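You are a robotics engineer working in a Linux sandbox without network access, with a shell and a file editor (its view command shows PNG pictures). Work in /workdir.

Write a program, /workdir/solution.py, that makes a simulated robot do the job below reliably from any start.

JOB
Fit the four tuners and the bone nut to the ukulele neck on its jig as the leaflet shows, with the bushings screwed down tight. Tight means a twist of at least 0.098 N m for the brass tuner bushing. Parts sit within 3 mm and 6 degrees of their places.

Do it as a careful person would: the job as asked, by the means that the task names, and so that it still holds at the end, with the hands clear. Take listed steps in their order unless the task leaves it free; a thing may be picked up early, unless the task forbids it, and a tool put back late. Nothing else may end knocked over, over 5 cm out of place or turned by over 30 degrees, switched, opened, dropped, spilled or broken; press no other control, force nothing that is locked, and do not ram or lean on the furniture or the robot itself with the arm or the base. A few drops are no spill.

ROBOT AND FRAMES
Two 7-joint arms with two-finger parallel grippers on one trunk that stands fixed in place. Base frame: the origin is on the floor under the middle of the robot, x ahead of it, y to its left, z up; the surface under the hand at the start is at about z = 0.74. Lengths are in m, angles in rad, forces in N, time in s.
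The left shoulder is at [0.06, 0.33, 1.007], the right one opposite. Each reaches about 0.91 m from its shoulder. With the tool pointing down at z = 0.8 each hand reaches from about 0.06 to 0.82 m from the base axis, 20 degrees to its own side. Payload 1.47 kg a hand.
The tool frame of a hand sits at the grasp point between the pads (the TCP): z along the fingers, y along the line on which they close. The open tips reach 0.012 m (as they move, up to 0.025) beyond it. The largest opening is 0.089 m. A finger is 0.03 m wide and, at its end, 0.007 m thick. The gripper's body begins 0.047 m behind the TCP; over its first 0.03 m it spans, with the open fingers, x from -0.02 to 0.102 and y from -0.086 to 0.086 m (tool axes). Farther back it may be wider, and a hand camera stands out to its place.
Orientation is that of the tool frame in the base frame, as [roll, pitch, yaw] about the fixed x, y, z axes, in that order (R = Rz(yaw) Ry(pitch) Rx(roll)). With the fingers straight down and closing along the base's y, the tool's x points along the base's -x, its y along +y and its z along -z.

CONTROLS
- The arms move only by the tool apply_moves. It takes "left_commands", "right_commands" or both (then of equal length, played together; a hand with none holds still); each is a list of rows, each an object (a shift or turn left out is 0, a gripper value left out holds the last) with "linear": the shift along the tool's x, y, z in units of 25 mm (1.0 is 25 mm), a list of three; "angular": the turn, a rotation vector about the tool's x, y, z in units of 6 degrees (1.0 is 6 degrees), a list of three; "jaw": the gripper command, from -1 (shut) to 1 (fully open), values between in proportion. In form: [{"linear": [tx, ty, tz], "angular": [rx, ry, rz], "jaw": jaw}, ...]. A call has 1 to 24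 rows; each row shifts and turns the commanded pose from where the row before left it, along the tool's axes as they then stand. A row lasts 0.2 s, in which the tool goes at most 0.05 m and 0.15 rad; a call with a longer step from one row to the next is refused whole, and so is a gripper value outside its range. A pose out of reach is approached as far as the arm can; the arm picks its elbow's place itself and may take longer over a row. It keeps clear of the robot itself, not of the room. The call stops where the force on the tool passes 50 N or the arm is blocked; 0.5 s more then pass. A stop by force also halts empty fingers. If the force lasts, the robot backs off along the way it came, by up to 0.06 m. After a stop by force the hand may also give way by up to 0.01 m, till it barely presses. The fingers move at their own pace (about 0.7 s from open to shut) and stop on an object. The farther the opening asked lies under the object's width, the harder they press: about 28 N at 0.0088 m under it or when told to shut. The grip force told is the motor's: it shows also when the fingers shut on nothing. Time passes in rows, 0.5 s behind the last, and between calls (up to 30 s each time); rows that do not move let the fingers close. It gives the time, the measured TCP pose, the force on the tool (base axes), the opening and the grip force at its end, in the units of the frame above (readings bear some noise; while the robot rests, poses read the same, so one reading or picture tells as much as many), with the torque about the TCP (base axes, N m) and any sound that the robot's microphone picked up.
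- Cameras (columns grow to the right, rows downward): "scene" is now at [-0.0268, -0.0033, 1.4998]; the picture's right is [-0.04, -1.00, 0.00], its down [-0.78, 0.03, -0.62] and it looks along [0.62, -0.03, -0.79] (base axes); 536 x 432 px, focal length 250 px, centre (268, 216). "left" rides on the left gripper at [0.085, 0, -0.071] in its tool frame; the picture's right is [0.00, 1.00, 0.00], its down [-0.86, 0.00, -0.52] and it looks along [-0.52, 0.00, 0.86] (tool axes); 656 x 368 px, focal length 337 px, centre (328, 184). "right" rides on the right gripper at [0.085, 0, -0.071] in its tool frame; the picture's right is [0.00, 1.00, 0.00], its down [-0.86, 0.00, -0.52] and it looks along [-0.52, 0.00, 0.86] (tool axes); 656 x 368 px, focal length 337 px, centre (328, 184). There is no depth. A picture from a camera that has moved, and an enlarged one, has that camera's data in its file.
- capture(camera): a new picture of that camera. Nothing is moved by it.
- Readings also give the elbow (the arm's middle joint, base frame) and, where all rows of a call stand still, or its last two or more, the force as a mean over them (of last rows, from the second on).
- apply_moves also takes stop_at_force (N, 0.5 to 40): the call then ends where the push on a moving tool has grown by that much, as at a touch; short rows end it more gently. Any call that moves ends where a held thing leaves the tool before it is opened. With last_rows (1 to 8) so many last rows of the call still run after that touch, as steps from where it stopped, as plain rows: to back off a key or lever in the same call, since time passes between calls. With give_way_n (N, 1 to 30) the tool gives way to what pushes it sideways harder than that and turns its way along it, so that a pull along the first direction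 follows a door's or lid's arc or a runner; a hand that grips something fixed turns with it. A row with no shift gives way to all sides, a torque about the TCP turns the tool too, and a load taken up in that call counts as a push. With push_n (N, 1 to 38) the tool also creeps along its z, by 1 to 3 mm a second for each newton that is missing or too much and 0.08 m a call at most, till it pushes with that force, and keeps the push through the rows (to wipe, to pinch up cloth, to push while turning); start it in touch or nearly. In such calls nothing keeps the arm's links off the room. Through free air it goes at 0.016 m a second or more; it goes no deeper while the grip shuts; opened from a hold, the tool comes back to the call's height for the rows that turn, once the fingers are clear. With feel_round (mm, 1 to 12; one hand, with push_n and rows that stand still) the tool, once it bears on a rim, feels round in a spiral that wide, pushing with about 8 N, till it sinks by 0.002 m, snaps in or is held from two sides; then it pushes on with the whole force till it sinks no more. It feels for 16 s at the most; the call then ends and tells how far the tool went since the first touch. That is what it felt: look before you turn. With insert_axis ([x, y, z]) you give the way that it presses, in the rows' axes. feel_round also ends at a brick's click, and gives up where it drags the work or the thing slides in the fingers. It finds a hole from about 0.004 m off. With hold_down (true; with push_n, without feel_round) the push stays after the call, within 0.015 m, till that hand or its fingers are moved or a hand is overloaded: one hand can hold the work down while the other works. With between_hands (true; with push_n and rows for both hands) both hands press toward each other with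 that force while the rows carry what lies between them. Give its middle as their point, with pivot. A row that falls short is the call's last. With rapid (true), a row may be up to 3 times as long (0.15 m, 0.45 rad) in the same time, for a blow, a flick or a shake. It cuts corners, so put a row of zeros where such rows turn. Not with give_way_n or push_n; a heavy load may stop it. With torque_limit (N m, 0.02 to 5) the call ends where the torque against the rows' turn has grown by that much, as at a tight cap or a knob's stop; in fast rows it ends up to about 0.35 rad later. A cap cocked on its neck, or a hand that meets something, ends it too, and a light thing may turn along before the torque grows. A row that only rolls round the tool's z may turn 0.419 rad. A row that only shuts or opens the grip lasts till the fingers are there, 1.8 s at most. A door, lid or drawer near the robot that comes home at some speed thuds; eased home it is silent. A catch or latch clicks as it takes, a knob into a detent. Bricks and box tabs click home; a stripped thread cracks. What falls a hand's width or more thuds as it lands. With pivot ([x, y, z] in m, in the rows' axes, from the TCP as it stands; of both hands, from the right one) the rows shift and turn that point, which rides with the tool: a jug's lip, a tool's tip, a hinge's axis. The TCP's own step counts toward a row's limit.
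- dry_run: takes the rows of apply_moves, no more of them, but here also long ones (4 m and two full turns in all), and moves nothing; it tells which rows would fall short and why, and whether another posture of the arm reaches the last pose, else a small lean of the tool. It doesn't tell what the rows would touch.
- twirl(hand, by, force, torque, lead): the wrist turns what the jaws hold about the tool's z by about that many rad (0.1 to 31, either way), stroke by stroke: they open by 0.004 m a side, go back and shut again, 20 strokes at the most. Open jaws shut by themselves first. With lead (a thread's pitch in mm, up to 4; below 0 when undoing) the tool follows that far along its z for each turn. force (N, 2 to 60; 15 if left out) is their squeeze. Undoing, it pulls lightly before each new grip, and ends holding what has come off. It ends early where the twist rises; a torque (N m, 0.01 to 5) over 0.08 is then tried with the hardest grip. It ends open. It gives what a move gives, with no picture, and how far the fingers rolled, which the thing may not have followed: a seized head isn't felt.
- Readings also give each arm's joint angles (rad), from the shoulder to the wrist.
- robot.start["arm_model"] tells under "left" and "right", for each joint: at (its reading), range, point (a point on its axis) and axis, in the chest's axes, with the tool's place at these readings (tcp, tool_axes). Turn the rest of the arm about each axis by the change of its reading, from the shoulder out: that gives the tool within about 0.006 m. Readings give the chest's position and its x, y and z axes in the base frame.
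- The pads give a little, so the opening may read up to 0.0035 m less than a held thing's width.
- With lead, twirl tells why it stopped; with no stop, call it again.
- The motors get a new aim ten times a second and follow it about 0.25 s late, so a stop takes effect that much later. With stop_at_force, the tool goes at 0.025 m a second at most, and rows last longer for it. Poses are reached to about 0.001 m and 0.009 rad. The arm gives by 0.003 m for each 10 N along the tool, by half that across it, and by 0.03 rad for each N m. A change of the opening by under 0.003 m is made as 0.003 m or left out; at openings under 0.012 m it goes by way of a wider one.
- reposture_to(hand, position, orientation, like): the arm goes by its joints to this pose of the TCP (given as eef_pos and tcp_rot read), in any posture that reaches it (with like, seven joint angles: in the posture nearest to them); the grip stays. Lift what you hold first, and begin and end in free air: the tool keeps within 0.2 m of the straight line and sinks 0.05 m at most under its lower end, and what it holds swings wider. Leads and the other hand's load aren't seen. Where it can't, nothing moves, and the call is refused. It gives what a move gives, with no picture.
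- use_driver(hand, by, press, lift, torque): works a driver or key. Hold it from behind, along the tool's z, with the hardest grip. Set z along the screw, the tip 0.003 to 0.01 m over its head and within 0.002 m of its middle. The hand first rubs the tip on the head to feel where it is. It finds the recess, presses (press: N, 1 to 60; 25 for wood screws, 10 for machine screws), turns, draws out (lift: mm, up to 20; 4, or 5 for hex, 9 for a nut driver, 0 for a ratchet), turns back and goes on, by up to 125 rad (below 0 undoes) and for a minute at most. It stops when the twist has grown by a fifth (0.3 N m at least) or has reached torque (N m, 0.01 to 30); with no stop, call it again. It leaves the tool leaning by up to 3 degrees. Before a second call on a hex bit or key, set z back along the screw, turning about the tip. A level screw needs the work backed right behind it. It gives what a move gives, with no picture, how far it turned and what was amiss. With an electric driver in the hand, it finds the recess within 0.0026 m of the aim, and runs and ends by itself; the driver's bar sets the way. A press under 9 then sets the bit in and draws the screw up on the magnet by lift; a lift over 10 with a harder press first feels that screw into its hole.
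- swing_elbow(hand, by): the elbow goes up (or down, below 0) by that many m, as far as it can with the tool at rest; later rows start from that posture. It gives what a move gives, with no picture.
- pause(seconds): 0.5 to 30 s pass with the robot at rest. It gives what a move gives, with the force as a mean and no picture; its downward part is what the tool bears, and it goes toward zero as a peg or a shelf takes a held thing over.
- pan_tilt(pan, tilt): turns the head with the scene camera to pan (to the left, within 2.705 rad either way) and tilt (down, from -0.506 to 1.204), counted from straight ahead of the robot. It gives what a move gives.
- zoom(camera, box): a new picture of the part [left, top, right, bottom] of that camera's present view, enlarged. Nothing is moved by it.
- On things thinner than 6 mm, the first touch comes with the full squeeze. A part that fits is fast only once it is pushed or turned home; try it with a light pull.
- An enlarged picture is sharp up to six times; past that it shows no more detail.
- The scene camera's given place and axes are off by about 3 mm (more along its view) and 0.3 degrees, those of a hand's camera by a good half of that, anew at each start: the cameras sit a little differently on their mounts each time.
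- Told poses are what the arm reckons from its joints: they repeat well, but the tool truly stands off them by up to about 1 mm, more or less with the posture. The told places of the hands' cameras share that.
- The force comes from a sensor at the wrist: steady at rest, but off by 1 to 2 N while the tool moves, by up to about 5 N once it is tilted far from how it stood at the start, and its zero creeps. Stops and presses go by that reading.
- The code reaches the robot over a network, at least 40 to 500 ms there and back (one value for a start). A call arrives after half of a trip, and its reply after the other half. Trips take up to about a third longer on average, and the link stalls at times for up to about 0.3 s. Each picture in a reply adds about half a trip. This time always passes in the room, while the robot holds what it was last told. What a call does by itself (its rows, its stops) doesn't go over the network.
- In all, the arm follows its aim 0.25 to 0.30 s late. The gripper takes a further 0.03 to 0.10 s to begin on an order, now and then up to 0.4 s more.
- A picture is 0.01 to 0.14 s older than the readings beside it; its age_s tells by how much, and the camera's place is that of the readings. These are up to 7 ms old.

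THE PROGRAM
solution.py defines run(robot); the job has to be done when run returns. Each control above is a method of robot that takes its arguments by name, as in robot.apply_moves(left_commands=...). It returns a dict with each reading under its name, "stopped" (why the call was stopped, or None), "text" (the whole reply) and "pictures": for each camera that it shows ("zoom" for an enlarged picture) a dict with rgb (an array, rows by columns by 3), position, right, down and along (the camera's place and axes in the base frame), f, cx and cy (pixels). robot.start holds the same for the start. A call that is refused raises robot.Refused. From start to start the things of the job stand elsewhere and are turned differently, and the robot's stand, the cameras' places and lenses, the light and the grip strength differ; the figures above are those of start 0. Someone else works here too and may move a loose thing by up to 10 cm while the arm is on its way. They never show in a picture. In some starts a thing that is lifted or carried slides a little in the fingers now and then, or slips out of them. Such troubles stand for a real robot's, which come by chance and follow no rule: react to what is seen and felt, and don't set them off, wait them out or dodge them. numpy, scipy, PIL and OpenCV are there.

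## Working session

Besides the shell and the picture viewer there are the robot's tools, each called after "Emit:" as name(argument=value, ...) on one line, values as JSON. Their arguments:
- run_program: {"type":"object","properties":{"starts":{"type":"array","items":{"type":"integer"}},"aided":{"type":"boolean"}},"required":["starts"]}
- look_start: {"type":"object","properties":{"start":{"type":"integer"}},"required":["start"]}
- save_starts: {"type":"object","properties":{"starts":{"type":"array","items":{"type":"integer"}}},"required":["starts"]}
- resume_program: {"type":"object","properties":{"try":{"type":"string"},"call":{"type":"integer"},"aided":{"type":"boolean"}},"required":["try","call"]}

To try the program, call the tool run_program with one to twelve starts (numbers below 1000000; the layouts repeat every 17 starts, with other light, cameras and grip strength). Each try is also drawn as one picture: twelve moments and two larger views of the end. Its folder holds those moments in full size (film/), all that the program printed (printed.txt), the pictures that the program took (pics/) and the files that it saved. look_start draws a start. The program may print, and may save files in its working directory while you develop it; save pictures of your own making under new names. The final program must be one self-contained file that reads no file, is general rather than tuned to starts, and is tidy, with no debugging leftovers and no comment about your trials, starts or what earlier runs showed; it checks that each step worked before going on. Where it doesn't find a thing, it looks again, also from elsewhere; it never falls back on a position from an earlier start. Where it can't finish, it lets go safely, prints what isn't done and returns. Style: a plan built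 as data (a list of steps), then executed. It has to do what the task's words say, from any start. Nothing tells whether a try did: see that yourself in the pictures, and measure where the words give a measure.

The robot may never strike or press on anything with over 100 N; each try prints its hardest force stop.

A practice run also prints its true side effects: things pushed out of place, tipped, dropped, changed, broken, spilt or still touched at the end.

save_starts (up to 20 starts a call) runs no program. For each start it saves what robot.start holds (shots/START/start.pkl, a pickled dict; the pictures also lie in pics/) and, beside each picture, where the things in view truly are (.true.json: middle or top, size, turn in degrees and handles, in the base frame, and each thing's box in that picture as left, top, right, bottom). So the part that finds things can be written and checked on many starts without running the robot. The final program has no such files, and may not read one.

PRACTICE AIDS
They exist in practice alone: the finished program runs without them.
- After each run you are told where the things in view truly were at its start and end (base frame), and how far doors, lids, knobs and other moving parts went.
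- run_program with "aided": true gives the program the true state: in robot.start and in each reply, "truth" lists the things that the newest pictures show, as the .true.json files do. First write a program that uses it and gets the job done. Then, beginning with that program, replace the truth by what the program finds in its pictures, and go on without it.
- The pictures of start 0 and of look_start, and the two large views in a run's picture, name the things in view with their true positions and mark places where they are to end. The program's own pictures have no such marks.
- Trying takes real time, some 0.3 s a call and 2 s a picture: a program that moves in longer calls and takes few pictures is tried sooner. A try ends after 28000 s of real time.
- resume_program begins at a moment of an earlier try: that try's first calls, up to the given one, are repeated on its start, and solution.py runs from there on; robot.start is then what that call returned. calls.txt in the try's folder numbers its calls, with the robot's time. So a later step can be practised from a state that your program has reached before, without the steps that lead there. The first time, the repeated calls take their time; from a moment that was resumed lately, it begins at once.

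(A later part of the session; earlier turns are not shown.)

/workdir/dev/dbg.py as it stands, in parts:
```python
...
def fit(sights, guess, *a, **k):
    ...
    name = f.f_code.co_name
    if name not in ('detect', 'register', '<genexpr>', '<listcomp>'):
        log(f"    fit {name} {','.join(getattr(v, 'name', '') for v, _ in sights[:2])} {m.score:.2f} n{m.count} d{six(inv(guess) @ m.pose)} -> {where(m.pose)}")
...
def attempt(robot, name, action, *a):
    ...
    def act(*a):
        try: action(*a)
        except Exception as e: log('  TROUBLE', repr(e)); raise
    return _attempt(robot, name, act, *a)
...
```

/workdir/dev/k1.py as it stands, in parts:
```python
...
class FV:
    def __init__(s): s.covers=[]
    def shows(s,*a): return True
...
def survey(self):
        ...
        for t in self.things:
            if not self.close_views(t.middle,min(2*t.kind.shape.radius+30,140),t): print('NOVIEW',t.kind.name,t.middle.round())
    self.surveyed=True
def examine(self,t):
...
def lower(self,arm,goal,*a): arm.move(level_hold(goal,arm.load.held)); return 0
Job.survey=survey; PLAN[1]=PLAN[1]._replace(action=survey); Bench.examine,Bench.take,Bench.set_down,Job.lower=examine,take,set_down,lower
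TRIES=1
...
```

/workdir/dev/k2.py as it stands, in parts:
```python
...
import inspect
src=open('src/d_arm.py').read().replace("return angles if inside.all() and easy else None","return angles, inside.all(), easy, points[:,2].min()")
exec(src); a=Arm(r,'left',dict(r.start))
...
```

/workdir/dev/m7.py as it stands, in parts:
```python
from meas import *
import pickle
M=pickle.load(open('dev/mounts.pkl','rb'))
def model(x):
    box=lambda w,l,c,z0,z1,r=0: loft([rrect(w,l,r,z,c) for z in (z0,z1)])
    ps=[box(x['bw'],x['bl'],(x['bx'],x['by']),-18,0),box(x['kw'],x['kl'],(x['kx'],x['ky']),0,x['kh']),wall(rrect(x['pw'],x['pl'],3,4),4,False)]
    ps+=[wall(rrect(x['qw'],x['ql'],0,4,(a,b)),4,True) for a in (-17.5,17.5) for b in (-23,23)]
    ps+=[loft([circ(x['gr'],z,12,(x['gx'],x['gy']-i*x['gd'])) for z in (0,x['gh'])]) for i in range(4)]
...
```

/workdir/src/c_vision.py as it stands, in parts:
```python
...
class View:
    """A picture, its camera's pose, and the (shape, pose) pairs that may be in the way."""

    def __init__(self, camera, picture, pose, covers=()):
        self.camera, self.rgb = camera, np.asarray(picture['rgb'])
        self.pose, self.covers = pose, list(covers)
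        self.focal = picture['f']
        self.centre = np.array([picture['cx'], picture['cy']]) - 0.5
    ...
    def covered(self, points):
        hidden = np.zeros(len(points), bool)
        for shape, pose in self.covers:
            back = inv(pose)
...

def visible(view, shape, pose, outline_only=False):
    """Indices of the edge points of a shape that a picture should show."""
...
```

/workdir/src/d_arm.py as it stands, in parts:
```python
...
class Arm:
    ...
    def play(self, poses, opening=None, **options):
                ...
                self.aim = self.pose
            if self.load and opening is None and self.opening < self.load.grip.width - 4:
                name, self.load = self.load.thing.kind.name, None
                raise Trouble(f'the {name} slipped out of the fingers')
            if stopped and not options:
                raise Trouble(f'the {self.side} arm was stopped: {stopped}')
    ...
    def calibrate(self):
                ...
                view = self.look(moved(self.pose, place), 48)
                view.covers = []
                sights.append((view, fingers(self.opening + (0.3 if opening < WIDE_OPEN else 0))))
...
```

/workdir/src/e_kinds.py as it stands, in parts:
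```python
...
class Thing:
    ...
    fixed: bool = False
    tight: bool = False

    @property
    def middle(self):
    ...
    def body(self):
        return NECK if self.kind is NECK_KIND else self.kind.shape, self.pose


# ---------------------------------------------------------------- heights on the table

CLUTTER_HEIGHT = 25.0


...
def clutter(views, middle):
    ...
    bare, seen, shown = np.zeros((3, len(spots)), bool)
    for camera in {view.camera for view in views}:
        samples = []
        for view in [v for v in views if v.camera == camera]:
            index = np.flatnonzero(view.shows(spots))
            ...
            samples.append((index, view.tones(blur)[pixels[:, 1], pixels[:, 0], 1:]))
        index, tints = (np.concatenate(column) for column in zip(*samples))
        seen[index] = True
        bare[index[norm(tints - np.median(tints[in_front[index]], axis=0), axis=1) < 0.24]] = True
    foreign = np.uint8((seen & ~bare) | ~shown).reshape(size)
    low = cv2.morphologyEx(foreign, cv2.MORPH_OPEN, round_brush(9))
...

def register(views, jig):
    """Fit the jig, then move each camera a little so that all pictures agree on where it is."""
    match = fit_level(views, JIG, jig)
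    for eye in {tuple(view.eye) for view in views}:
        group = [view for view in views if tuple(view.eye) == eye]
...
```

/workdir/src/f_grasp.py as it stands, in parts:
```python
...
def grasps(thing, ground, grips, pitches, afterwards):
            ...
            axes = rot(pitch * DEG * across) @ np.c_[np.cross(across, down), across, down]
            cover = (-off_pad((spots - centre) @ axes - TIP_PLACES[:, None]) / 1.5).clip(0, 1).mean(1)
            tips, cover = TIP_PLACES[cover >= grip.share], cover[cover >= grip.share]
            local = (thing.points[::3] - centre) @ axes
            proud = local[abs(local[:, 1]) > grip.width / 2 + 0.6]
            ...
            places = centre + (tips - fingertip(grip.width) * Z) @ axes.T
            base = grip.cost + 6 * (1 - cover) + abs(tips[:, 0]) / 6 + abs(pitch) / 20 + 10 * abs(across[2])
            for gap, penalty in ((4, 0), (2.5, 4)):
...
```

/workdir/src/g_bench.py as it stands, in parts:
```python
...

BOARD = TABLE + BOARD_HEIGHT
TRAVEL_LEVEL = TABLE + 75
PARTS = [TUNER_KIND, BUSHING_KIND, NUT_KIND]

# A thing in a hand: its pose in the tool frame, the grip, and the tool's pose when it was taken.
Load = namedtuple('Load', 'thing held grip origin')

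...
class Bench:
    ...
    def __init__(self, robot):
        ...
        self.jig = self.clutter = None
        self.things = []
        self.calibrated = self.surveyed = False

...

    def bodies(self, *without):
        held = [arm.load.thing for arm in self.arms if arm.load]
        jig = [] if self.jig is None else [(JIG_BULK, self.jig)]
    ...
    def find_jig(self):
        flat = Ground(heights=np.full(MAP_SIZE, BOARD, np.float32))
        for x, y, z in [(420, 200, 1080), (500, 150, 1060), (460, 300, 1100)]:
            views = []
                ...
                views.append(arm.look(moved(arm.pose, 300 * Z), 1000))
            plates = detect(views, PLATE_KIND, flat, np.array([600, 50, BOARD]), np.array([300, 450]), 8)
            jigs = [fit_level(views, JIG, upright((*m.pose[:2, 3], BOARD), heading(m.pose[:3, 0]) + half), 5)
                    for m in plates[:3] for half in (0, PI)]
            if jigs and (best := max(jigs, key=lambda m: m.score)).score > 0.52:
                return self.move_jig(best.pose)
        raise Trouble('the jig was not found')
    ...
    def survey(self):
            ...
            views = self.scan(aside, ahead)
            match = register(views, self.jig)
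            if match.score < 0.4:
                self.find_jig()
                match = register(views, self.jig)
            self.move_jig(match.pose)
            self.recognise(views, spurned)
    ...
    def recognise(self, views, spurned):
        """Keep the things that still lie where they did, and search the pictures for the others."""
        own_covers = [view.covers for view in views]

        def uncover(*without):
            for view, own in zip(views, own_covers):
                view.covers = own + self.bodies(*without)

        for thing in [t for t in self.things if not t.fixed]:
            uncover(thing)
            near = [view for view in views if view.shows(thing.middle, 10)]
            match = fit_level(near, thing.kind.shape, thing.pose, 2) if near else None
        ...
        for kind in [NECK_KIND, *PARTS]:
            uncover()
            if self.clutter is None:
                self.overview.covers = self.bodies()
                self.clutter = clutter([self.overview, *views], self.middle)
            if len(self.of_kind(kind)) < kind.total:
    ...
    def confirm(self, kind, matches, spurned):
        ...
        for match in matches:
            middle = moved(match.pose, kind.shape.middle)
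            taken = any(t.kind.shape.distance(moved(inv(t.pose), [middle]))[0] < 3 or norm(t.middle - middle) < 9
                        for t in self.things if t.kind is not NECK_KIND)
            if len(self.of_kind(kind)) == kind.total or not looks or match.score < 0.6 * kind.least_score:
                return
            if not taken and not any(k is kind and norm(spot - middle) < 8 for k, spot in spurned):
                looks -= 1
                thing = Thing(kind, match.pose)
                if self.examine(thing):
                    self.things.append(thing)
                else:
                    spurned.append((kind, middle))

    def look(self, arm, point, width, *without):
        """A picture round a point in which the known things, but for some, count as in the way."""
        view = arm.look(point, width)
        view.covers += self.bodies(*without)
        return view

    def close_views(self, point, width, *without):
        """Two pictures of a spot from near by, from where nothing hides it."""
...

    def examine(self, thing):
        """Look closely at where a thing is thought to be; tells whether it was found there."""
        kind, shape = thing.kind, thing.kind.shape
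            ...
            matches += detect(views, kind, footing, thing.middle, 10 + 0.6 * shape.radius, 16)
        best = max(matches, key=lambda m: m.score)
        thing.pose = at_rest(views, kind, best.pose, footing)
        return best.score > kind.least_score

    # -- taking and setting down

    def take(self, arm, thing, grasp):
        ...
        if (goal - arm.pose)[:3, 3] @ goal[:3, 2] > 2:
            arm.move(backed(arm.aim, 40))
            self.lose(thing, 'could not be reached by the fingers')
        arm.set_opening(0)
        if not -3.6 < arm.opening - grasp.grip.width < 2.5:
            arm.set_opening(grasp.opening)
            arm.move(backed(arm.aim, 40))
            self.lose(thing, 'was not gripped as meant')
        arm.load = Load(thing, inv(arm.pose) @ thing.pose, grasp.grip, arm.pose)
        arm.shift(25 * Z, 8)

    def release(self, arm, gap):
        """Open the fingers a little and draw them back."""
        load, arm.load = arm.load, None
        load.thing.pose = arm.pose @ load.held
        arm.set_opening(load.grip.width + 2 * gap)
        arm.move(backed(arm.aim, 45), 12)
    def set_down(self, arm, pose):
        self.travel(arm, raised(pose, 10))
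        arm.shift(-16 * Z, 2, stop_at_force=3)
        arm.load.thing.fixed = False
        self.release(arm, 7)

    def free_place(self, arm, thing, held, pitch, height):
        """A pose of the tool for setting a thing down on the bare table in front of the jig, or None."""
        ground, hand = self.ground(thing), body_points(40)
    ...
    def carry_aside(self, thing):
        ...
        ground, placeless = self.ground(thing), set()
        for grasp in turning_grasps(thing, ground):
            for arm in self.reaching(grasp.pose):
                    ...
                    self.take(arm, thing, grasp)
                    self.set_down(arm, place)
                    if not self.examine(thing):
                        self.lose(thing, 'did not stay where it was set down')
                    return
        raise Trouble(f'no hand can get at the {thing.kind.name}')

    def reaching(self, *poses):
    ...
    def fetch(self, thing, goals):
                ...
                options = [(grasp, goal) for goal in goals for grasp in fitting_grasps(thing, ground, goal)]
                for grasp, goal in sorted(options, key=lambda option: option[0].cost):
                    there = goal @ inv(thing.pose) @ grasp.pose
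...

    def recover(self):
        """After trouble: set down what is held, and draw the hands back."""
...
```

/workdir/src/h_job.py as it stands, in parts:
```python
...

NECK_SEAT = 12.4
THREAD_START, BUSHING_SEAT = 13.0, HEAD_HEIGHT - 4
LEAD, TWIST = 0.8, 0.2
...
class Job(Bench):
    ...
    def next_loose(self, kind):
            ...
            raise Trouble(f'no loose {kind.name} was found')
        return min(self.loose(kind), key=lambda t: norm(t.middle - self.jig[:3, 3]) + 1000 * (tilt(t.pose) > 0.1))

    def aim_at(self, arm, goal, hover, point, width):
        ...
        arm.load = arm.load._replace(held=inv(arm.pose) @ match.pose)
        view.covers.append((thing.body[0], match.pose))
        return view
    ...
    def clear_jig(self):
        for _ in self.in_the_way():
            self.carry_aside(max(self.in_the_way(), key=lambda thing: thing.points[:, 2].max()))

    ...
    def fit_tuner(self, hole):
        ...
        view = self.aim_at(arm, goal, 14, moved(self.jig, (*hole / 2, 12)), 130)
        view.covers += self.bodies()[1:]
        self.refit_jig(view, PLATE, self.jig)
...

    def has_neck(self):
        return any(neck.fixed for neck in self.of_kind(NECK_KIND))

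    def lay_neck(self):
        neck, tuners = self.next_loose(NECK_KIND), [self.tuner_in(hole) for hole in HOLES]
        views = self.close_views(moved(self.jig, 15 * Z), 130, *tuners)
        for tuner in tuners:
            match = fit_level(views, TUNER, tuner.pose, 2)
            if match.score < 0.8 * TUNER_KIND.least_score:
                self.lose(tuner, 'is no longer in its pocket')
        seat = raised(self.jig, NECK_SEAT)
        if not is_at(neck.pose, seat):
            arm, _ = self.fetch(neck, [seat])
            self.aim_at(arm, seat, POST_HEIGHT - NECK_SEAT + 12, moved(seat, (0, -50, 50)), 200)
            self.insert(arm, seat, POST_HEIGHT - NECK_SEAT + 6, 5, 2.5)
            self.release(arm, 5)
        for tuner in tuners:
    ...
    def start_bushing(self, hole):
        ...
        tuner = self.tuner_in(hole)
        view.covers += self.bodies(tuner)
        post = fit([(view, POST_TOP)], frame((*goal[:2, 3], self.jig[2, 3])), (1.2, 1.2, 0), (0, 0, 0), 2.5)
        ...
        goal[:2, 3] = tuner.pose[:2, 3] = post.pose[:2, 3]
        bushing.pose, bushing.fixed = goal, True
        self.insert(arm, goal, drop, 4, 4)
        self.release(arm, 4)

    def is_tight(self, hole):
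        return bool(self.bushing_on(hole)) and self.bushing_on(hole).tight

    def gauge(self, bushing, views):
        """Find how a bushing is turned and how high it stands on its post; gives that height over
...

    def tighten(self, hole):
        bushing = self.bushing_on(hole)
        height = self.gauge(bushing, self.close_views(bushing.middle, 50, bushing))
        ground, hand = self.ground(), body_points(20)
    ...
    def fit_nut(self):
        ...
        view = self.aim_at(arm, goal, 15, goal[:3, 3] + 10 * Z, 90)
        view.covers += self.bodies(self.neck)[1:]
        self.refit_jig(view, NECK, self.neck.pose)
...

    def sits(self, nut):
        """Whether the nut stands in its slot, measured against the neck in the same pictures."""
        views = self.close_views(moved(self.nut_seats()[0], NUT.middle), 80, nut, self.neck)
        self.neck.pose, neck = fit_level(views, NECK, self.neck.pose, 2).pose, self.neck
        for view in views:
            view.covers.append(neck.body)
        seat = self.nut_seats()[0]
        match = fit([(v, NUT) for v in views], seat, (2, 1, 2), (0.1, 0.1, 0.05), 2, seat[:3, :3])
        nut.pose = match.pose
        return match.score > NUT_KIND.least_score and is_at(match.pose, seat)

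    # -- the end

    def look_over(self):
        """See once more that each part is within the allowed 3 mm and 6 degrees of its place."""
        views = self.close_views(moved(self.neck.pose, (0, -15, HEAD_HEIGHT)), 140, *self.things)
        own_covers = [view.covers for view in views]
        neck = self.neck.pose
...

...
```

```bash
cd /workdir; python3 - <<'E'
exec(open('/workdir/dev/sub.py').read())
# deeper bites
sub('f_grasp.py',"""            cover = (-off_pad((spots - centre) @ axes - TIP_PLACES[:, None]) / 1.5).clip(0, 1).mean(1)
            tips, cover = TIP_PLACES[cover >= grip.share], cover[cover >= grip.share]
""","""            inside = -off_pad((spots - centre) @ axes - TIP_PLACES[:, None])
            covering = (inside / 1.5).clip(0, 1).mean(1) >= grip.share
            tips, depth = TIP_PLACES[covering], inside[covering].clip(0, 5).mean(1)
""")
sub('f_grasp.py',"base = grip.cost + 6 * (1 - cover) +","base = grip.cost + 2 * (5 - depth) +")
# overview only where the hands saw nothing
sub('e_kinds.py',"""    for camera in {view.camera for view in views}:
        samples = []
""","""    for camera in ('left', 'right', 'scene'):
        samples, settled = [], seen & (camera == 'scene')
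""")
sub('e_kinds.py',"""        index, tints = (np.concatenate(column) for column in zip(*samples))
        seen[index] = True
        bare[index[norm(tints - np.median(tints[in_front[index]], axis=0), axis=1) < 0.24]] = True
""","""        if samples:
            index, tints = (np.concatenate(column) for column in zip(*samples))
            like_table = norm(tints - np.median(tints[in_front[index]], axis=0), axis=1) < 0.24
            seen[index] = bare[index[like_table & ~settled[index]]] = True
""")
sub('e_kinds.py',"""    tight: bool = False
""","""    tight: bool = False
    snags: int = 0
""")
sub('e_kinds.py',"""        return NECK if self.kind is NECK_KIND else self.kind.shape, self.pose
""","""        return NECK if self.kind is NECK_KIND else self.kind.shape, self.pose

    def overlaps(self, other):
        shape, pose = self.body
        core = other.points[::5] + 0.15 * (other.middle - other.points[::5])
        return np.mean(shape.distance(moved(inv(pose), core)) < 0) > 0.1
""")
# slips
sub('d_arm.py',"""                name, self.load = self.load.thing.kind.name, None
                raise Trouble(f'the {name} slipped out of the fingers')
""","""                self.load = self.load._replace(width=self.opening)
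                raise Trouble(f'the {self.load.thing.kind.name} slipped in the fingers')
""")
sub('d_arm.py',"self.opening < self.load.grip.width - 4:","self.opening < max(self.load.width - 3, 1):")
sub('g_bench.py',"""the grip, and the tool's pose when it was taken.
Load = namedtuple('Load', 'thing held grip origin')""","""the opening, and the tool's pose when it was taken.
Load = namedtuple('Load', 'thing held width origin')""")
sub('g_bench.py',"arm.load = Load(thing, inv(arm.pose) @ thing.pose, grasp.grip, arm.pose)","arm.load = Load(thing, inv(arm.pose) @ thing.pose, arm.opening, arm.pose)")
sub('g_bench.py',"arm.set_opening(load.grip.width + 2 * gap)","arm.set_opening(load.width + 2 * gap)")
s=open('/workdir/src/g_bench.py').read()
i=s.index("    def recover(self):")
s=s[:i]+'''    def hands_are_empty(self):
        return not any(arm.load for arm in self.arms)

    def empty_hands(self):
        """After trouble: set down what is held; what has fallen is to be searched for."""
        arm = next(arm for arm in self.arms if arm.load)
        thing, held, _, place = arm.load
        if arm.opening < 1:
            arm.load = None
            self.lose(thing, 'has fallen')
        if thing.kind is not NECK_KIND:
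            pitch = heading((-arm.aim[2, 2], arm.aim[2, 0]))
            height = -moved(tool((0, 0, 0), 0, pitch) @ held, thing.kind.shape.points)[:, 2].min()
            free = self.free_place(arm, thing, held, pitch, height)
            place = place if free is None else free
        self.set_down(arm, place)
'''
open('/workdir/src/g_bench.py','w').write(s)
sub('g_bench.py',"""        arm.shift(-16 * Z, 2, stop_at_force=3)
        arm.load.thing.fixed = False
        self.release(arm, 7)
""","""        arm.shift(-16 * Z, 2, stop_at_force=3)
        thing = arm.load.thing
        self.release(arm, 7)
        if not self.examine(thing):
            self.lose(thing, 'did not stay where it was set down')
""")
sub('g_bench.py',"""                    self.set_down(arm, place)
                    if not self.examine(thing):
                        self.lose(thing, 'did not stay where it was set down')
                    return
        raise Trouble(f'no hand can get at the {thing.kind.name}')
""","""                    return self.set_down(arm, place)
        thing.snags += 1
        if not self.examine(thing):
            self.lose(thing, 'is no longer where it was')
        raise Trouble(f'no hand can get at the {thing.kind.name}')
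""")
# known things are not found twice
sub('g_bench.py',"""            middle = moved(match.pose, kind.shape.middle)
            taken = any(t.kind.shape.distance(moved(inv(t.pose), [middle]))[0] < 3 or norm(t.middle - middle) < 9
                        for t in self.things if t.kind is not NECK_KIND)
            if len(self.of_kind(kind)) == kind.total or not looks or match.score < 0.6 * kind.least_score:
                return
            if not taken and not any(k is kind and norm(spot - middle) < 8 for k, spot in spurned):
                looks -= 1
                thing = Thing(kind, match.pose)
                if self.examine(thing):
""","""            if len(self.of_kind(kind)) == kind.total or not looks or match.score < 0.6 * kind.least_score:
                return
            thing = Thing(kind, match.pose)
            middle = thing.middle
            if self.is_new(thing) and not any(k is kind and norm(spot - middle) < 8 for k, spot in spurned):
                looks -= 1
                if self.examine(thing):
""")
sub('g_bench.py',"""    def look(self, arm, point, width, *without):
""","""    def is_new(self, thing, *without):
        return not any(other.overlaps(thing) or thing.overlaps(other) for other in self.things if other not in without)

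    def look(self, arm, point, width, *without):
""")
sub('g_bench.py',"""        best = max(matches, key=lambda m: m.score)
        thing.pose = at_rest(views, kind, best.pose, footing)
        return best.score > kind.least_score
""","""        for match in sorted(matches, key=lambda m: -m.score):
            if match.score > kind.least_score and self.is_new(Thing(kind, match.pose), thing):
                thing.pose = at_rest(views, kind, match.pose, footing)
                return True
        return False
""")
# grasps that failed
sub('g_bench.py',"""        self.things = []
""","""        self.things, self.misses = [], []
""")
sub('g_bench.py',"""            arm.move(backed(arm.aim, 40))
            self.lose(thing, 'could not be reached by the fingers')
        arm.set_opening(0)
        if not -3.6 < arm.opening - grasp.grip.width < 2.5:
            arm.set_opening(grasp.opening)
            arm.move(backed(arm.aim, 40))
            self.lose(thing, 'was not gripped as meant')
""","""            self.give_up(arm, thing, goal, 'could not be reached by the fingers')
        arm.set_opening(0)
        if not -3.6 < arm.opening - grasp.grip.width < 2.5:
            arm.set_opening(grasp.opening)
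            self.give_up(arm, thing, goal, 'was not gripped as meant')
""")
sub('g_bench.py',"""    def release(self, arm, gap):
""","""    def give_up(self, arm, thing, pose, why):
        \"\"\"Draw back from a grasp that failed, and see how the thing lies now.\"\"\"
        self.misses.append(pose)
        arm.move(backed(arm.aim, 40))
        if not self.examine(thing):
            self.lose(thing, why)
        raise Trouble(f'the {thing.kind.name} {why}')

    def demerit(self, grasp):
        \"\"\"The cost of a grasp, raised where grasps much like it have failed.\"\"\"
        tips = moved(grasp.pose, 24 * Z)
        return grasp.cost + sum(25 for miss in self.misses if norm(moved(miss, 24 * Z) - tips) < 8
                                and abs(miss[:3, 1] @ grasp.pose[:3, 1]) > np.cos(12 * DEG))

    def release(self, arm, gap):
""")
sub('g_bench.py',"for grasp in turning_grasps(thing, ground):","for grasp in sorted(turning_grasps(thing, ground), key=self.demerit):")
sub('g_bench.py',"key=lambda option: option[0].cost):","key=lambda option: self.demerit(option[0])):")
# jig with things on it
sub('g_bench.py',"""            match = register(views, self.jig)
            if match.score < 0.4:
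                self.find_jig()
                match = register(views, self.jig)
""","""            match = register(views, self.jig, self.bodies()[1:])
            if match.score < 0.35:
                self.find_jig()
                match = register(views, self.jig, self.bodies()[1:])
""")
sub('e_kinds.py','''def register(views, jig):
    """Fit the jig, then move each camera a little so that all pictures agree on where it is."""
    match = fit_level(views, JIG, jig)
''','''def register(views, jig, covers):
    """Fit the jig, then move each camera a little so that all pictures agree on where it is."""
    hide(views, covers)
    match = fit_level(views, JIG, jig)
''')
sub('c_vision.py','''    """A picture, its camera's pose, and the (shape, pose) pairs that may be in the way."""

    def __init__(self, camera, picture, pose, covers=()):
        self.camera, self.rgb = camera, np.asarray(picture['rgb'])
        self.pose, self.covers = pose, list(covers)
''','''    """A picture, its camera's pose, and the (shape, pose) pairs that may be in the way: the hand's
    own parts, and other covers."""

    def __init__(self, camera, picture, pose, own=()):
        self.camera, self.rgb = camera, np.asarray(picture['rgb'])
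        self.pose, self.own, self.covers = pose, list(own), []
''')
sub('c_vision.py',"for shape, pose in self.covers:","for shape, pose in self.own + self.covers:")
sub('c_vision.py',"def visible(view, shape, pose, outline_only=False):",'''def hide(views, covers):
    for view in views:
        view.covers = covers


def visible(view, shape, pose, outline_only=False):''')
sub('d_arm.py',"view.covers = []","view.own = []")
sub('g_bench.py',"""        own_covers = [view.covers for view in views]

        def uncover(*without):
            for view, own in zip(views, own_covers):
                view.covers = own + self.bodies(*without)

        for thing in [t for t in self.things if not t.fixed]:
            uncover(thing)
""","""        for thing in [t for t in self.things if not t.fixed]:
            hide(views, self.bodies(thing))
""")
sub('g_bench.py',"""            uncover()
            if self.clutter is None:
                self.overview.covers = self.bodies()
""","""            hide([self.overview, *views], self.bodies())
            if self.clutter is None:
""")
sub('g_bench.py',"view.covers += self.bodies(*without)","view.covers = self.bodies(*without)")
sub('g_bench.py',"""        flat = Ground(heights=np.full(MAP_SIZE, BOARD, np.float32))
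""","""        \"\"\"Find the jig by its blue plate, or by the neck once that lies over it.\"\"\"
        kind, level = (NECK_KIND, BOARD + NECK_SEAT) if self.has_neck() else (PLATE_KIND, BOARD)
        flat = Ground(heights=np.full(MAP_SIZE, level, np.float32))
""")
sub('g_bench.py',"""            plates = detect(views, PLATE_KIND, flat, np.array([600, 50, BOARD]), np.array([300, 450]), 8)
            jigs = [fit_level(views, JIG, upright((*m.pose[:2, 3], BOARD), heading(m.pose[:3, 0]) + half), 5)
                    for m in plates[:3] for half in (0, PI)]
            if jigs and (best := max(jigs, key=lambda m: m.score)).score > 0.52:
""","""            marks = detect(views, kind, flat, np.array([600, 50, BOARD]), np.array([300, 450]), 8)
            jigs = [fit_level(views, JIG, upright((*m.pose[:2, 3], BOARD), heading(m.pose[:3, 0]) + half), 5)
                    for m in marks[:3] for half in (0, PI)]
            if jigs and (best := max(jigs, key=lambda m: m.score)).score > (0.3 if self.has_neck() else 0.45):
""")
sub('g_bench.py',"""    def bodies(self, *without):
""","""    def has_neck(self):
        return any(neck.fixed for neck in self.of_kind(NECK_KIND))

    def bodies(self, *without):
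""")
sub('h_job.py',"""    def has_neck(self):
        return any(neck.fixed for neck in self.of_kind(NECK_KIND))

""","")
sub('h_job.py',"NECK_SEAT = 12.4\n","")
sub('g_bench.py',"BOARD = TABLE + BOARD_HEIGHT\n","BOARD = TABLE + BOARD_HEIGHT\nNECK_SEAT = 12.4\n")
sub('h_job.py',"view.covers.append((thing.body[0], match.pose))","view.own.append((thing.body[0], match.pose))")
sub('h_job.py',"""        view.covers += self.bodies()[1:]""","""        view.covers = self.bodies()[1:]""")
sub('h_job.py',"view.covers += self.bodies(tuner)","view.covers = self.bodies(tuner)")
sub('h_job.py',"view.covers += self.bodies(self.neck)[1:]","view.covers = self.bodies(self.neck)[1:]")
sub('h_job.py',"""        self.neck.pose, neck = fit_level(views, NECK, self.neck.pose, 2).pose, self.neck
        for view in views:
            view.covers.append(neck.body)
""","""        self.neck.pose = fit_level(views, NECK, self.neck.pose, 2).pose
        hide(views, self.bodies(nut))
""")
sub('h_job.py',"""        own_covers = [view.covers for view in views]
""","")
sub('h_job.py',"""            for view, own in zip(views, own_covers):
                view.covers = own + self.bodies(thing)
""","""            hide(views, self.bodies(thing))
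""")
sub('h_job.py',"""        bushing.pose, bushing.fixed = goal, True
        self.insert(arm, goal, drop, 4, 4)
        self.release(arm, 4)
""","""        self.insert(arm, goal, drop, 4, 4)
        self.release(arm, 4)
        bushing.fixed = True
""")
sub('h_job.py',"key=lambda t: norm(t.middle - self.jig[:3, 3]) + 1000 * (tilt(t.pose) > 0.1))","key=lambda t: (t.snags, tilt(t.pose) > 0.1, norm(t.middle - self.jig[:3, 3])))")
sub('h_job.py',"key=lambda thing: thing.points[:, 2].max()))","key=lambda thing: (-thing.snags, thing.points[:, 2].max())))")
sub('h_job.py',"""    Step('find the jig and the parts',""","""    Step('have the hands empty', Job.empty_hands, Job.hands_are_empty),
    Step('find the jig and the parts',""")
s=open('/workdir/src/h_job.py').read()
s=s[:s.index("TRIES = 6")]+'''TRIES = 8


def attempt(robot, name, action, *arguments):
    try:
        action(*arguments)
    except (Trouble, robot.Refused) as trouble:
        print(f'{name}: {trouble}')


def run(robot):
    job, tries = Job(robot), Counter()

    def open_steps():
        return (step for step in PLAN if job.jig is None and step.arguments or not step.is_done(job, *step.arguments))

    while (step := next(open_steps(), None)) and tries[step.name] < TRIES:
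        tries[step.name] += 1
        attempt(robot, step.name, step.action, job, *step.arguments)
    attempt(robot, 'draw the hands back', job.hands_clear)
    undone = [step.name for step in open_steps()]
    print('Not done: ' + '; '.join(undone) if undone else 'Done: tuners, neck, bushings and nut are fitted.')
'''
open('/workdir/src/h_job.py','w').write(s)
d=open('/workdir/dev/dbg.py').read()
d=d.replace("""        except Exception as e: log('  TROUBLE', repr(e)); raise""","""        except Exception as e: log('  TROUBLE', repr(e)); keep(a[0] if a else None); raise""")
d=d.replace("def attempt(robot","""import pickle
def keep(job):
    if job is not None and job.jig is not None and N.setdefault('kept', 0) < 8:
        N['kept'] += 1; log('  state', N['kept'])
        pickle.dump((job.jig, None if job.clutter is None else np.uint8(np.clip(job.clutter - TABLE, 0, 255)), [(t.kind.name, t.pose, t.fixed) for t in job.things]), open(f"state{N['kept']}.pkl", 'wb'))
def attempt(robot""",1)
d=d.replace("if name not in ('detect', 'register', '<genexpr>', '<listcomp>'):","if name not in ('detect', '<genexpr>', '<listcomp>') and (name != 'register' or len(sights) > 3):")
open('/workdir/dev/dbg.py','w').write(d)
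E
sed -i 's/v.covers=\[(fingers(v.j\[.width.\]),np.array(v.j\[.tool.\]))\]/v.own=[(fingers(v.j["width"]),np.array(v.j["tool"]))]/' dev/sv.py
sed -i 's/def __init__(s): s.covers=\[\]/def __init__(s): s.covers=[]; s.own=[]/; s/PLAN\[1\]=PLAN\[1\]/PLAN[2]=PLAN[2]/' dev/k1.py
grep -h "fit find_jig\|^    fit <listc" runs/016*/log.txt | head; grep -B4 "examine bushing \[ 794" runs/017_start55/log.txt | cut -c1-140;  grep -B12 "examine bushing \[ 616\|examine bushing \[ 617" runs/017_start55/log.txt | grep "examine" | cut -c1-140
```

```text
    fit find_jig p007,p008 0.75 n2194 d[-0.7,-0.0,-0.0,0.0,0.0,0.4] -> [613.7 148.  758. ] yaw 0 tilt 0
    fit find_jig p007,p008 0.30 n1737 d[-0.9,0.3,-0.0,0.0,-0.0,-0.3] -> [615.2 147.7 758. ] yaw 179 tilt 0
    fit find_jig p007,p008 0.76 n2194 d[-0.7,-0.1,-0.0,0.0,0.0,0.3] -> [613.7 148.  758. ] yaw 0 tilt 0
    fit find_jig p007,p008 0.30 n1738 d[-0.9,0.4,-0.0,0.0,-0.0,-0.4] -> [615.2 147.7 758. ] yaw 179 tilt 0
    fit find_jig p007,p008 0.27 n2251 d[0.7,0.4,-0.0,0.0,0.0,-0.2] -> [589.1 148.8 758. ] yaw -2 tilt 0
    fit find_jig p007,p008 0.22 n1753 d[-0.4,0.2,-0.0,0.0,-0.0,0.3] -> [588.8 148.2 758. ] yaw 179 tilt 0
    fit find_jig p007,p008 0.72 n2185 d[-0.9,0.1,-0.0,0.0,0.0,0.3] -> [615.  147.9 758. ] yaw 0 tilt 0
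    fit find_jig p007,p008 0.25 n1757 d[-0.5,-0.1,0.0,0.0,0.0,-0.2] -> [616.4 147.8 758. ] yaw 180 tilt 0
    fit find_jig p007,p008 0.26 n2148 d[-0.2,-0.5,-0.0,0.0,-0.0,-0.1] -> [589.9 147.4 758. ] yaw -1 tilt 0
    fit find_jig p007,p008 0.14 n1762 d[-0.2,0.0,0.0,0.0,0.0,0.2] -> [590.3 147.8 758. ] yaw 179 tilt 0
      pic p038
    fit examine p037,p038 0.63 n584 d[-0.3,0.6,-0.0,5.5,0.2,2.3] -> [ 788.7 -181.9  749.2] yaw 87 tilt 104
    detect bushing 1.5s [0.57, 0.07, 0.07, 0.07, 0.06, 0.06]
    fit at_rest p037,p038 0.63 n572 d[-0.0,-0.0,-0.1,0.0,0.1,-0.0] -> [ 788.6 -182.   748.7] yaw 87 tilt 104
  examine bushing [ 794. -182.  748.] -> True [ 794.1 -182.1  747.3] yaw 87 tilt 104
  examine bushing [728. -50. 765.] -> True [727.8 -49.1 763.7] yaw 36 tilt 0
    fit examine p035,p036 0.73 n578 d[0.7,-1.1,-0.9,1.8,-1.2,-0.6] -> [ 613.  -205.4  747.9] yaw 36 tilt 104
  examine bushing [ 616. -211.  748.] -> True [ 616.4 -209.9  747. ] yaw 36 tilt 104
```

```bash
cd /workdir; python3 - <<'E'
exec(open('/workdir/dev/sub.py').read())
s=open('/workdir/src/g_bench.py').read()
i,j=s.index("    def close_views("),s.index("    # -- taking and setting down")
s=s[:i]+'''    def glances(self, point, width, sides, *without):
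        """Pairs of pictures of a spot from near by, each from another side, where nothing hides it."""
        ground, footing, hand = self.ground(*without), self.footing(*without), hand_points(WIDE_OPEN)
        rays, options, used = np.linspace(0.04, 0.4, 20)[:, None], [], []
        for arm, turn, lean, farther in product(self.arms, np.arange(8) * PI / 4 + 0.25, (0.3, 0.6), (0, 60)):
            bearing = heading(point - arm.shoulder) + arm.sign * turn
            poses = [lookout(point, 140 + width + farther, bearing, lean, aside) for aside in (-40, 40)]
            bulk = np.vstack([moved(pose, hand) for pose in poses])
            if ground.room(bulk, 6) > 8 and bulk[:, 2].min() > TABLE + 62:
                sights = np.vstack([point + rays * ((pose @ CAMERA)[:3, 3] - point) - 5 * Z for pose in poses])
                hidden = np.mean(sights[:, 2] < footing.under(sights, 3))
                effort = 2 * arm.parked + abs(wrap(bearing - lean_and_yaw(arm.aim)[1])) / 4
                options.append((60 * hidden + 8 * lean + farther / 12 + effort, arm, bearing, poses))
        for _, arm, bearing, poses in sorted(options, key=lambda option: option[0]):
            if len(used) < sides and all(abs(wrap(bearing - other)) > 1.2 for other in used) and arm.reaches(*poses):
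                used.append(bearing)
                self.travel(arm, poses[0], WIDE_OPEN)
                first = self.look(arm, point, width, *without)
                arm.move(poses[1])
                yield [first, self.look(arm, point, width, *without)]

    def examine(self, thing, sides=2):
        """Look closely at where a thing is thought to be; tells whether it was found there."""
        kind, shape, footing = thing.kind, thing.kind.shape, self.footing(thing)
        for views in self.glances(thing.middle, min(2 * shape.radius + 30, 140), sides, thing):
            guess = fit([(v, shape) for v in views], thing.pose, (3, 3, 2), (0.1, 0.1, 0.3), pivot=shape.middle)
            matches = [judge(views, kind, guess, footing)]
            if kind is not NECK_KIND:
                matches += detect(views, kind, footing, thing.middle, 10 + 0.6 * shape.radius, 16)
            for match in sorted(matches, key=lambda m: -m.score):
                if match.score > kind.least_score and self.is_new(Thing(kind, match.pose), thing):
                    thing.pose = at_rest(views, kind, match.pose, footing)
                    return True
        return False

'''+s[j:]
open('/workdir/src/g_bench.py','w').write(s)
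sub('g_bench.py',"""        return not any(other.overlaps(thing) or thing.overlaps(other) for other in self.things if other not in without)
""","""        others = [other for other in self.things if other not in without and NECK_KIND not in (other.kind, thing.kind)]
        return not any(other.overlaps(thing) or thing.overlaps(other) for other in others)
""")
sub('g_bench.py',"""                if self.examine(thing):
                    self.things.append(thing)""","""                if self.examine(thing, 1 + (match.score > 1.1 * kind.least_score)):
                    self.things.append(thing)""")
sub('h_job.py',"""        views = self.close_views(moved(self.jig, 15 * Z), 130, *tuners)
        for tuner in tuners:
            match = fit_level(views, TUNER, tuner.pose, 2)
            if match.score < 0.8 * TUNER_KIND.least_score:
                self.lose(tuner, 'is no longer in its pocket')
""","""        doubtful = tuners
        for views in self.glances(moved(self.jig, 15 * Z), 130, 2, *tuners):
            doubtful = [t for t in doubtful if fit_level(views, TUNER, t.pose, 2).score < 0.8 * TUNER_KIND.least_score]
            if not doubtful:
                break
        else:
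            self.lose(doubtful[0], 'is no longer in its pocket')
""")
sub('h_job.py',"""        for tuner in tuners:
            tuner.fixed = True
        views = self.close_views(moved(seat, (0, -15, HEAD_HEIGHT)), 140, neck)
        match = fit([(v, NECK) for v in views], seat, (2, 2, 2), (0.03, 0.03, 0.03), 2)
        if match.score < NECK_KIND.least_score or not is_at(match.pose, seat):
            for tuner in tuners:
                tuner.fixed = False
            self.lose(neck, 'does not lie flat over the posts')
        neck.pose, neck.fixed = fit_level(views, NECK, seat, 2).pose, True
""","""        for views in self.glances(moved(seat, (0, -15, HEAD_HEIGHT)), 140, 3, neck):
            match = fit([(v, NECK) for v in views], seat, (2, 2, 2), (0.03, 0.03, 0.03), 2)
            if match.score > NECK_KIND.least_score and is_at(match.pose, seat):
                neck.pose = fit_level(views, NECK, seat, 2).pose
                for thing in (neck, *tuners):
                    thing.fixed = True
                return
        self.lose(neck, 'does not lie flat over the posts')
""")
s=open('/workdir/src/h_job.py').read()
i,j=s.index("    def gauge("),s.index("    def tighten(")
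s=s[:i]+'''    def gauge(self, bushing):
        """Find how a bushing is turned and how high it stands on its post; gives that height over
        the neck's underside."""
        guesses = [upright((*bushing.pose[:2, 3], self.neck.pose[2, 3] + height), yaw * DEG)
                   for height in (BUSHING_SEAT, 10.5, THREAD_START) for yaw in (0, 20, 40)]
        for views in self.glances(bushing.middle, 50, 3, bushing):
            match = max((fit([(v, BUSHING) for v in views], guess, (1, 1, 2), (0, 0, 0.3), 2) for guess in guesses),
                        key=lambda m: m.score)
            if match.score > BUSHING_KIND.least_score:
                bushing.pose = match.pose
                return (match.pose - self.neck.pose)[2, 3]
        self.lose(bushing, 'is not on its post')

'''+s[j:]
s=s.replace("self.gauge(bushing, self.close_views(bushing.middle, 50, bushing))","self.gauge(bushing)")
i,j=s.index("    def sits("),s.index("    def hands_clear(")
s=s[:i]+'''    def sits(self, nut):
        """Whether the nut stands in its slot, measured against the neck in the same pictures."""
        for views in self.glances(moved(self.nut_seats()[0], NUT.middle), 80, 3, nut, self.neck):
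            self.neck.pose = fit_level(views, NECK, self.neck.pose, 2).pose
            hide(views, self.bodies(nut))
            seat = self.nut_seats()[0]
            match = fit([(v, NUT) for v in views], seat, (2, 1, 2), (0.1, 0.1, 0.05), 2, seat[:3, :3])
            if match.score > NUT_KIND.least_score and is_at(match.pose, seat):
                nut.pose = match.pose
                return True
        return False

    # -- the end

    def look_over(self):
        """See once more that each part is within the allowed 3 mm and 6 degrees of its place."""
        neck = self.neck.pose
        seats = {self.neck: neck, self.of_kind(NUT_KIND)[0]: self.nut_seats()[0]}
        for hole in HOLES:
            bushing = self.bushing_on(hole)
            seats[self.tuner_in(hole)] = self.tuner_seat(hole)
            seats[bushing] = frame(moved(neck, (*hole, BUSHING_SEAT)), bushing.pose[:3, :3])
        for views in self.glances(moved(neck, (0, -15, HEAD_HEIGHT)), 140, 3, *self.things):
            for thing, seat in list(seats.items()):
                hide(views, self.bodies(thing))
                match = fit([(v, thing.body[0]) for v in views], seat, (1.5, 1.5, 1.5), (0.01, 0.01, 0.06), 2)
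                if match.score > 0.7 * thing.kind.least_score and np.less(apart(match.pose, seat), (3, 6 * DEG)).all():
                    del seats[thing]
            if not seats:
                break
        for thing in seats:
            print(f'A {thing.kind.name} does not seem to be in its place.')
        self.checked = True

'''+s[j:]
open('/workdir/src/h_job.py','w').write(s)
k=open('/workdir/dev/k1.py').read()
k=k.replace("if not self.close_views(t.middle,min(2*t.kind.shape.radius+30,140),t):","if not list(self.glances(t.middle,min(2*t.kind.shape.radius+30,140),1,t)):").replace("    self.close_views(t.middle,min(2*t.kind.shape.radius+30,140),t)\n","    list(self.glances(t.middle,min(2*t.kind.shape.radius+30,140),1,t))\n").replace("TRIES=1","TRIES=2")
open('/workdir/dev/k1.py','w').write(k)
d=open('/workdir/dev/dbg.py').read()
d=d.replace("def examine(self, thing):\n    before = thing.middle; r = _examine(self, thing)","def examine(self, thing, *a):\n    before = thing.middle; r = _examine(self, thing, *a)")
open('/workdir/dev/dbg.py','w').write(d)
E
grep -n "close_views" src/*; cat > dev/g4.py <<'E'
exec(open('/workdir/dev/off.py').read())
KS=dict(tuner=TUNER_KIND,bushing=BUSHING_KIND,nut=NUT_KIND,neck=NECK_KIND)
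class R: pass
r=R(); r.start=pickle.load(open(f'shots/4/start.pkl','rb'))
b=Bench(r); b.jig,b.clutter,ts=pickle.load(open(f'dev/lay4.pkl','rb'))
b.things=[Thing(NECK_KIND,raised(b.jig,12.4),True)]
V=[load(f'runs/017_start55/p0{n}') for n in (37,38)]; g=b.footing(); hide(V,b.bodies())
m=detect(V,BUSHING_KIND,g,np.array([794,-182,747.]),16,16)[0]; P=at_rest(V,BUSHING_KIND,m.pose,g); print(m.score,P.round(2),b.jig[:3,3])
rng=np.random.default_rng(0)
for k in range(6):
    t=Thing(BUSHING_KIND,frame(rng.normal(size=3)*(.4,.4,.1)*(k>0))@P@turned(k*10*DEG*Z))
    G=turning_grasps(t,b.ground()); ok=[g for g in G if list(b.reaching(g.pose))]; print(len(G),len(ok))
    for g in ok[:2] or G[:3]:
        H=inv(g.pose)@t.pose; c=moved(H,g.grip.patch.mean(0)); ln,yw=lean_and_yaw(g.pose)
        print(f"   cost {g.cost:.1f} w {g.grip.width} o {g.opening} yaw {yw/DEG:.0f} lean {norm(ln)/DEG:.0f} z {g.pose[:3,2].round(2)} off {c[0]:.0f} bite {fingertip(g.grip.width)-c[2]:.1f} then {g.sequel[0]/DEG:.0f}")
sheet([draw(v,[(BUSHING,P)],.75) for v in V])
E
python3 dev/g4.py
```

```text
0.6072332786894628 [[ 1.4000e-01  3.0000e-02  9.9000e-01  7.8908e+02]
 [ 2.8000e-01 -9.6000e-01 -1.0000e-02 -1.8202e+02]
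 [ 9.5000e-01  2.8000e-01 -1.4000e-01  7.4805e+02]
 [ 0.0000e+00  0.0000e+00  0.0000e+00  1.0000e+00]] [715.19243548 147.52188974 758.        ]
43 9
   cost 48.0 w 15 o 23 yaw 178 lean 11 z [ 0.18  0.06 -0.98] off -13 bite 4.7 then 60
   cost 52.2 w 15 o 20 yaw 178 lean 11 z [ 0.18  0.06 -0.98] off -13 bite 4.7 then 60
45 10
   cost 48.0 w 15 o 23 yaw 178 lean 11 z [ 0.18  0.06 -0.98] off -13 bite 4.7 then 60
   cost 52.1 w 15 o 20 yaw 178 lean 11 z [ 0.18  0.06 -0.98] off -13 bite 4.7 then 60
53 11
   cost 47.9 w 15 o 23 yaw 178 lean 11 z [ 0.18  0.06 -0.98] off -13 bite 4.7 then 60
   cost 51.9 w 15 o 20 yaw 178 lean 11 z [ 0.18  0.06 -0.98] off -13 bite 4.7 then 60
30 4
   cost 57.9 w 15 o 23 yaw 180 lean 10 z [ 0.17  0.   -0.98] off -13 bite 6.2 then 60
   cost 61.9 w 15 o 20 yaw 180 lean 10 z [ 0.17  0.   -0.98] off -13 bite 6.2 then 60
20 4
   cost 58.0 w 15 o 23 yaw 180 lean 10 z [ 0.17  0.   -0.98] off -13 bite 6.2 then 60
   cost 62.0 w 15 o 20 yaw 180 lean 10 z [ 0.17  0.   -0.98] off -13 bite 6.2 then 60
36 6
   cost 57.9 w 15 o 23 yaw -180 lean 10 z [ 0.17 -0.   -0.98] off -13 bite 6.3 then 60
   cost 58.9 w 15 o 23 yaw -180 lean 15 z [ 0.26 -0.   -0.97] off -13 bite 6.3 then 65
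```

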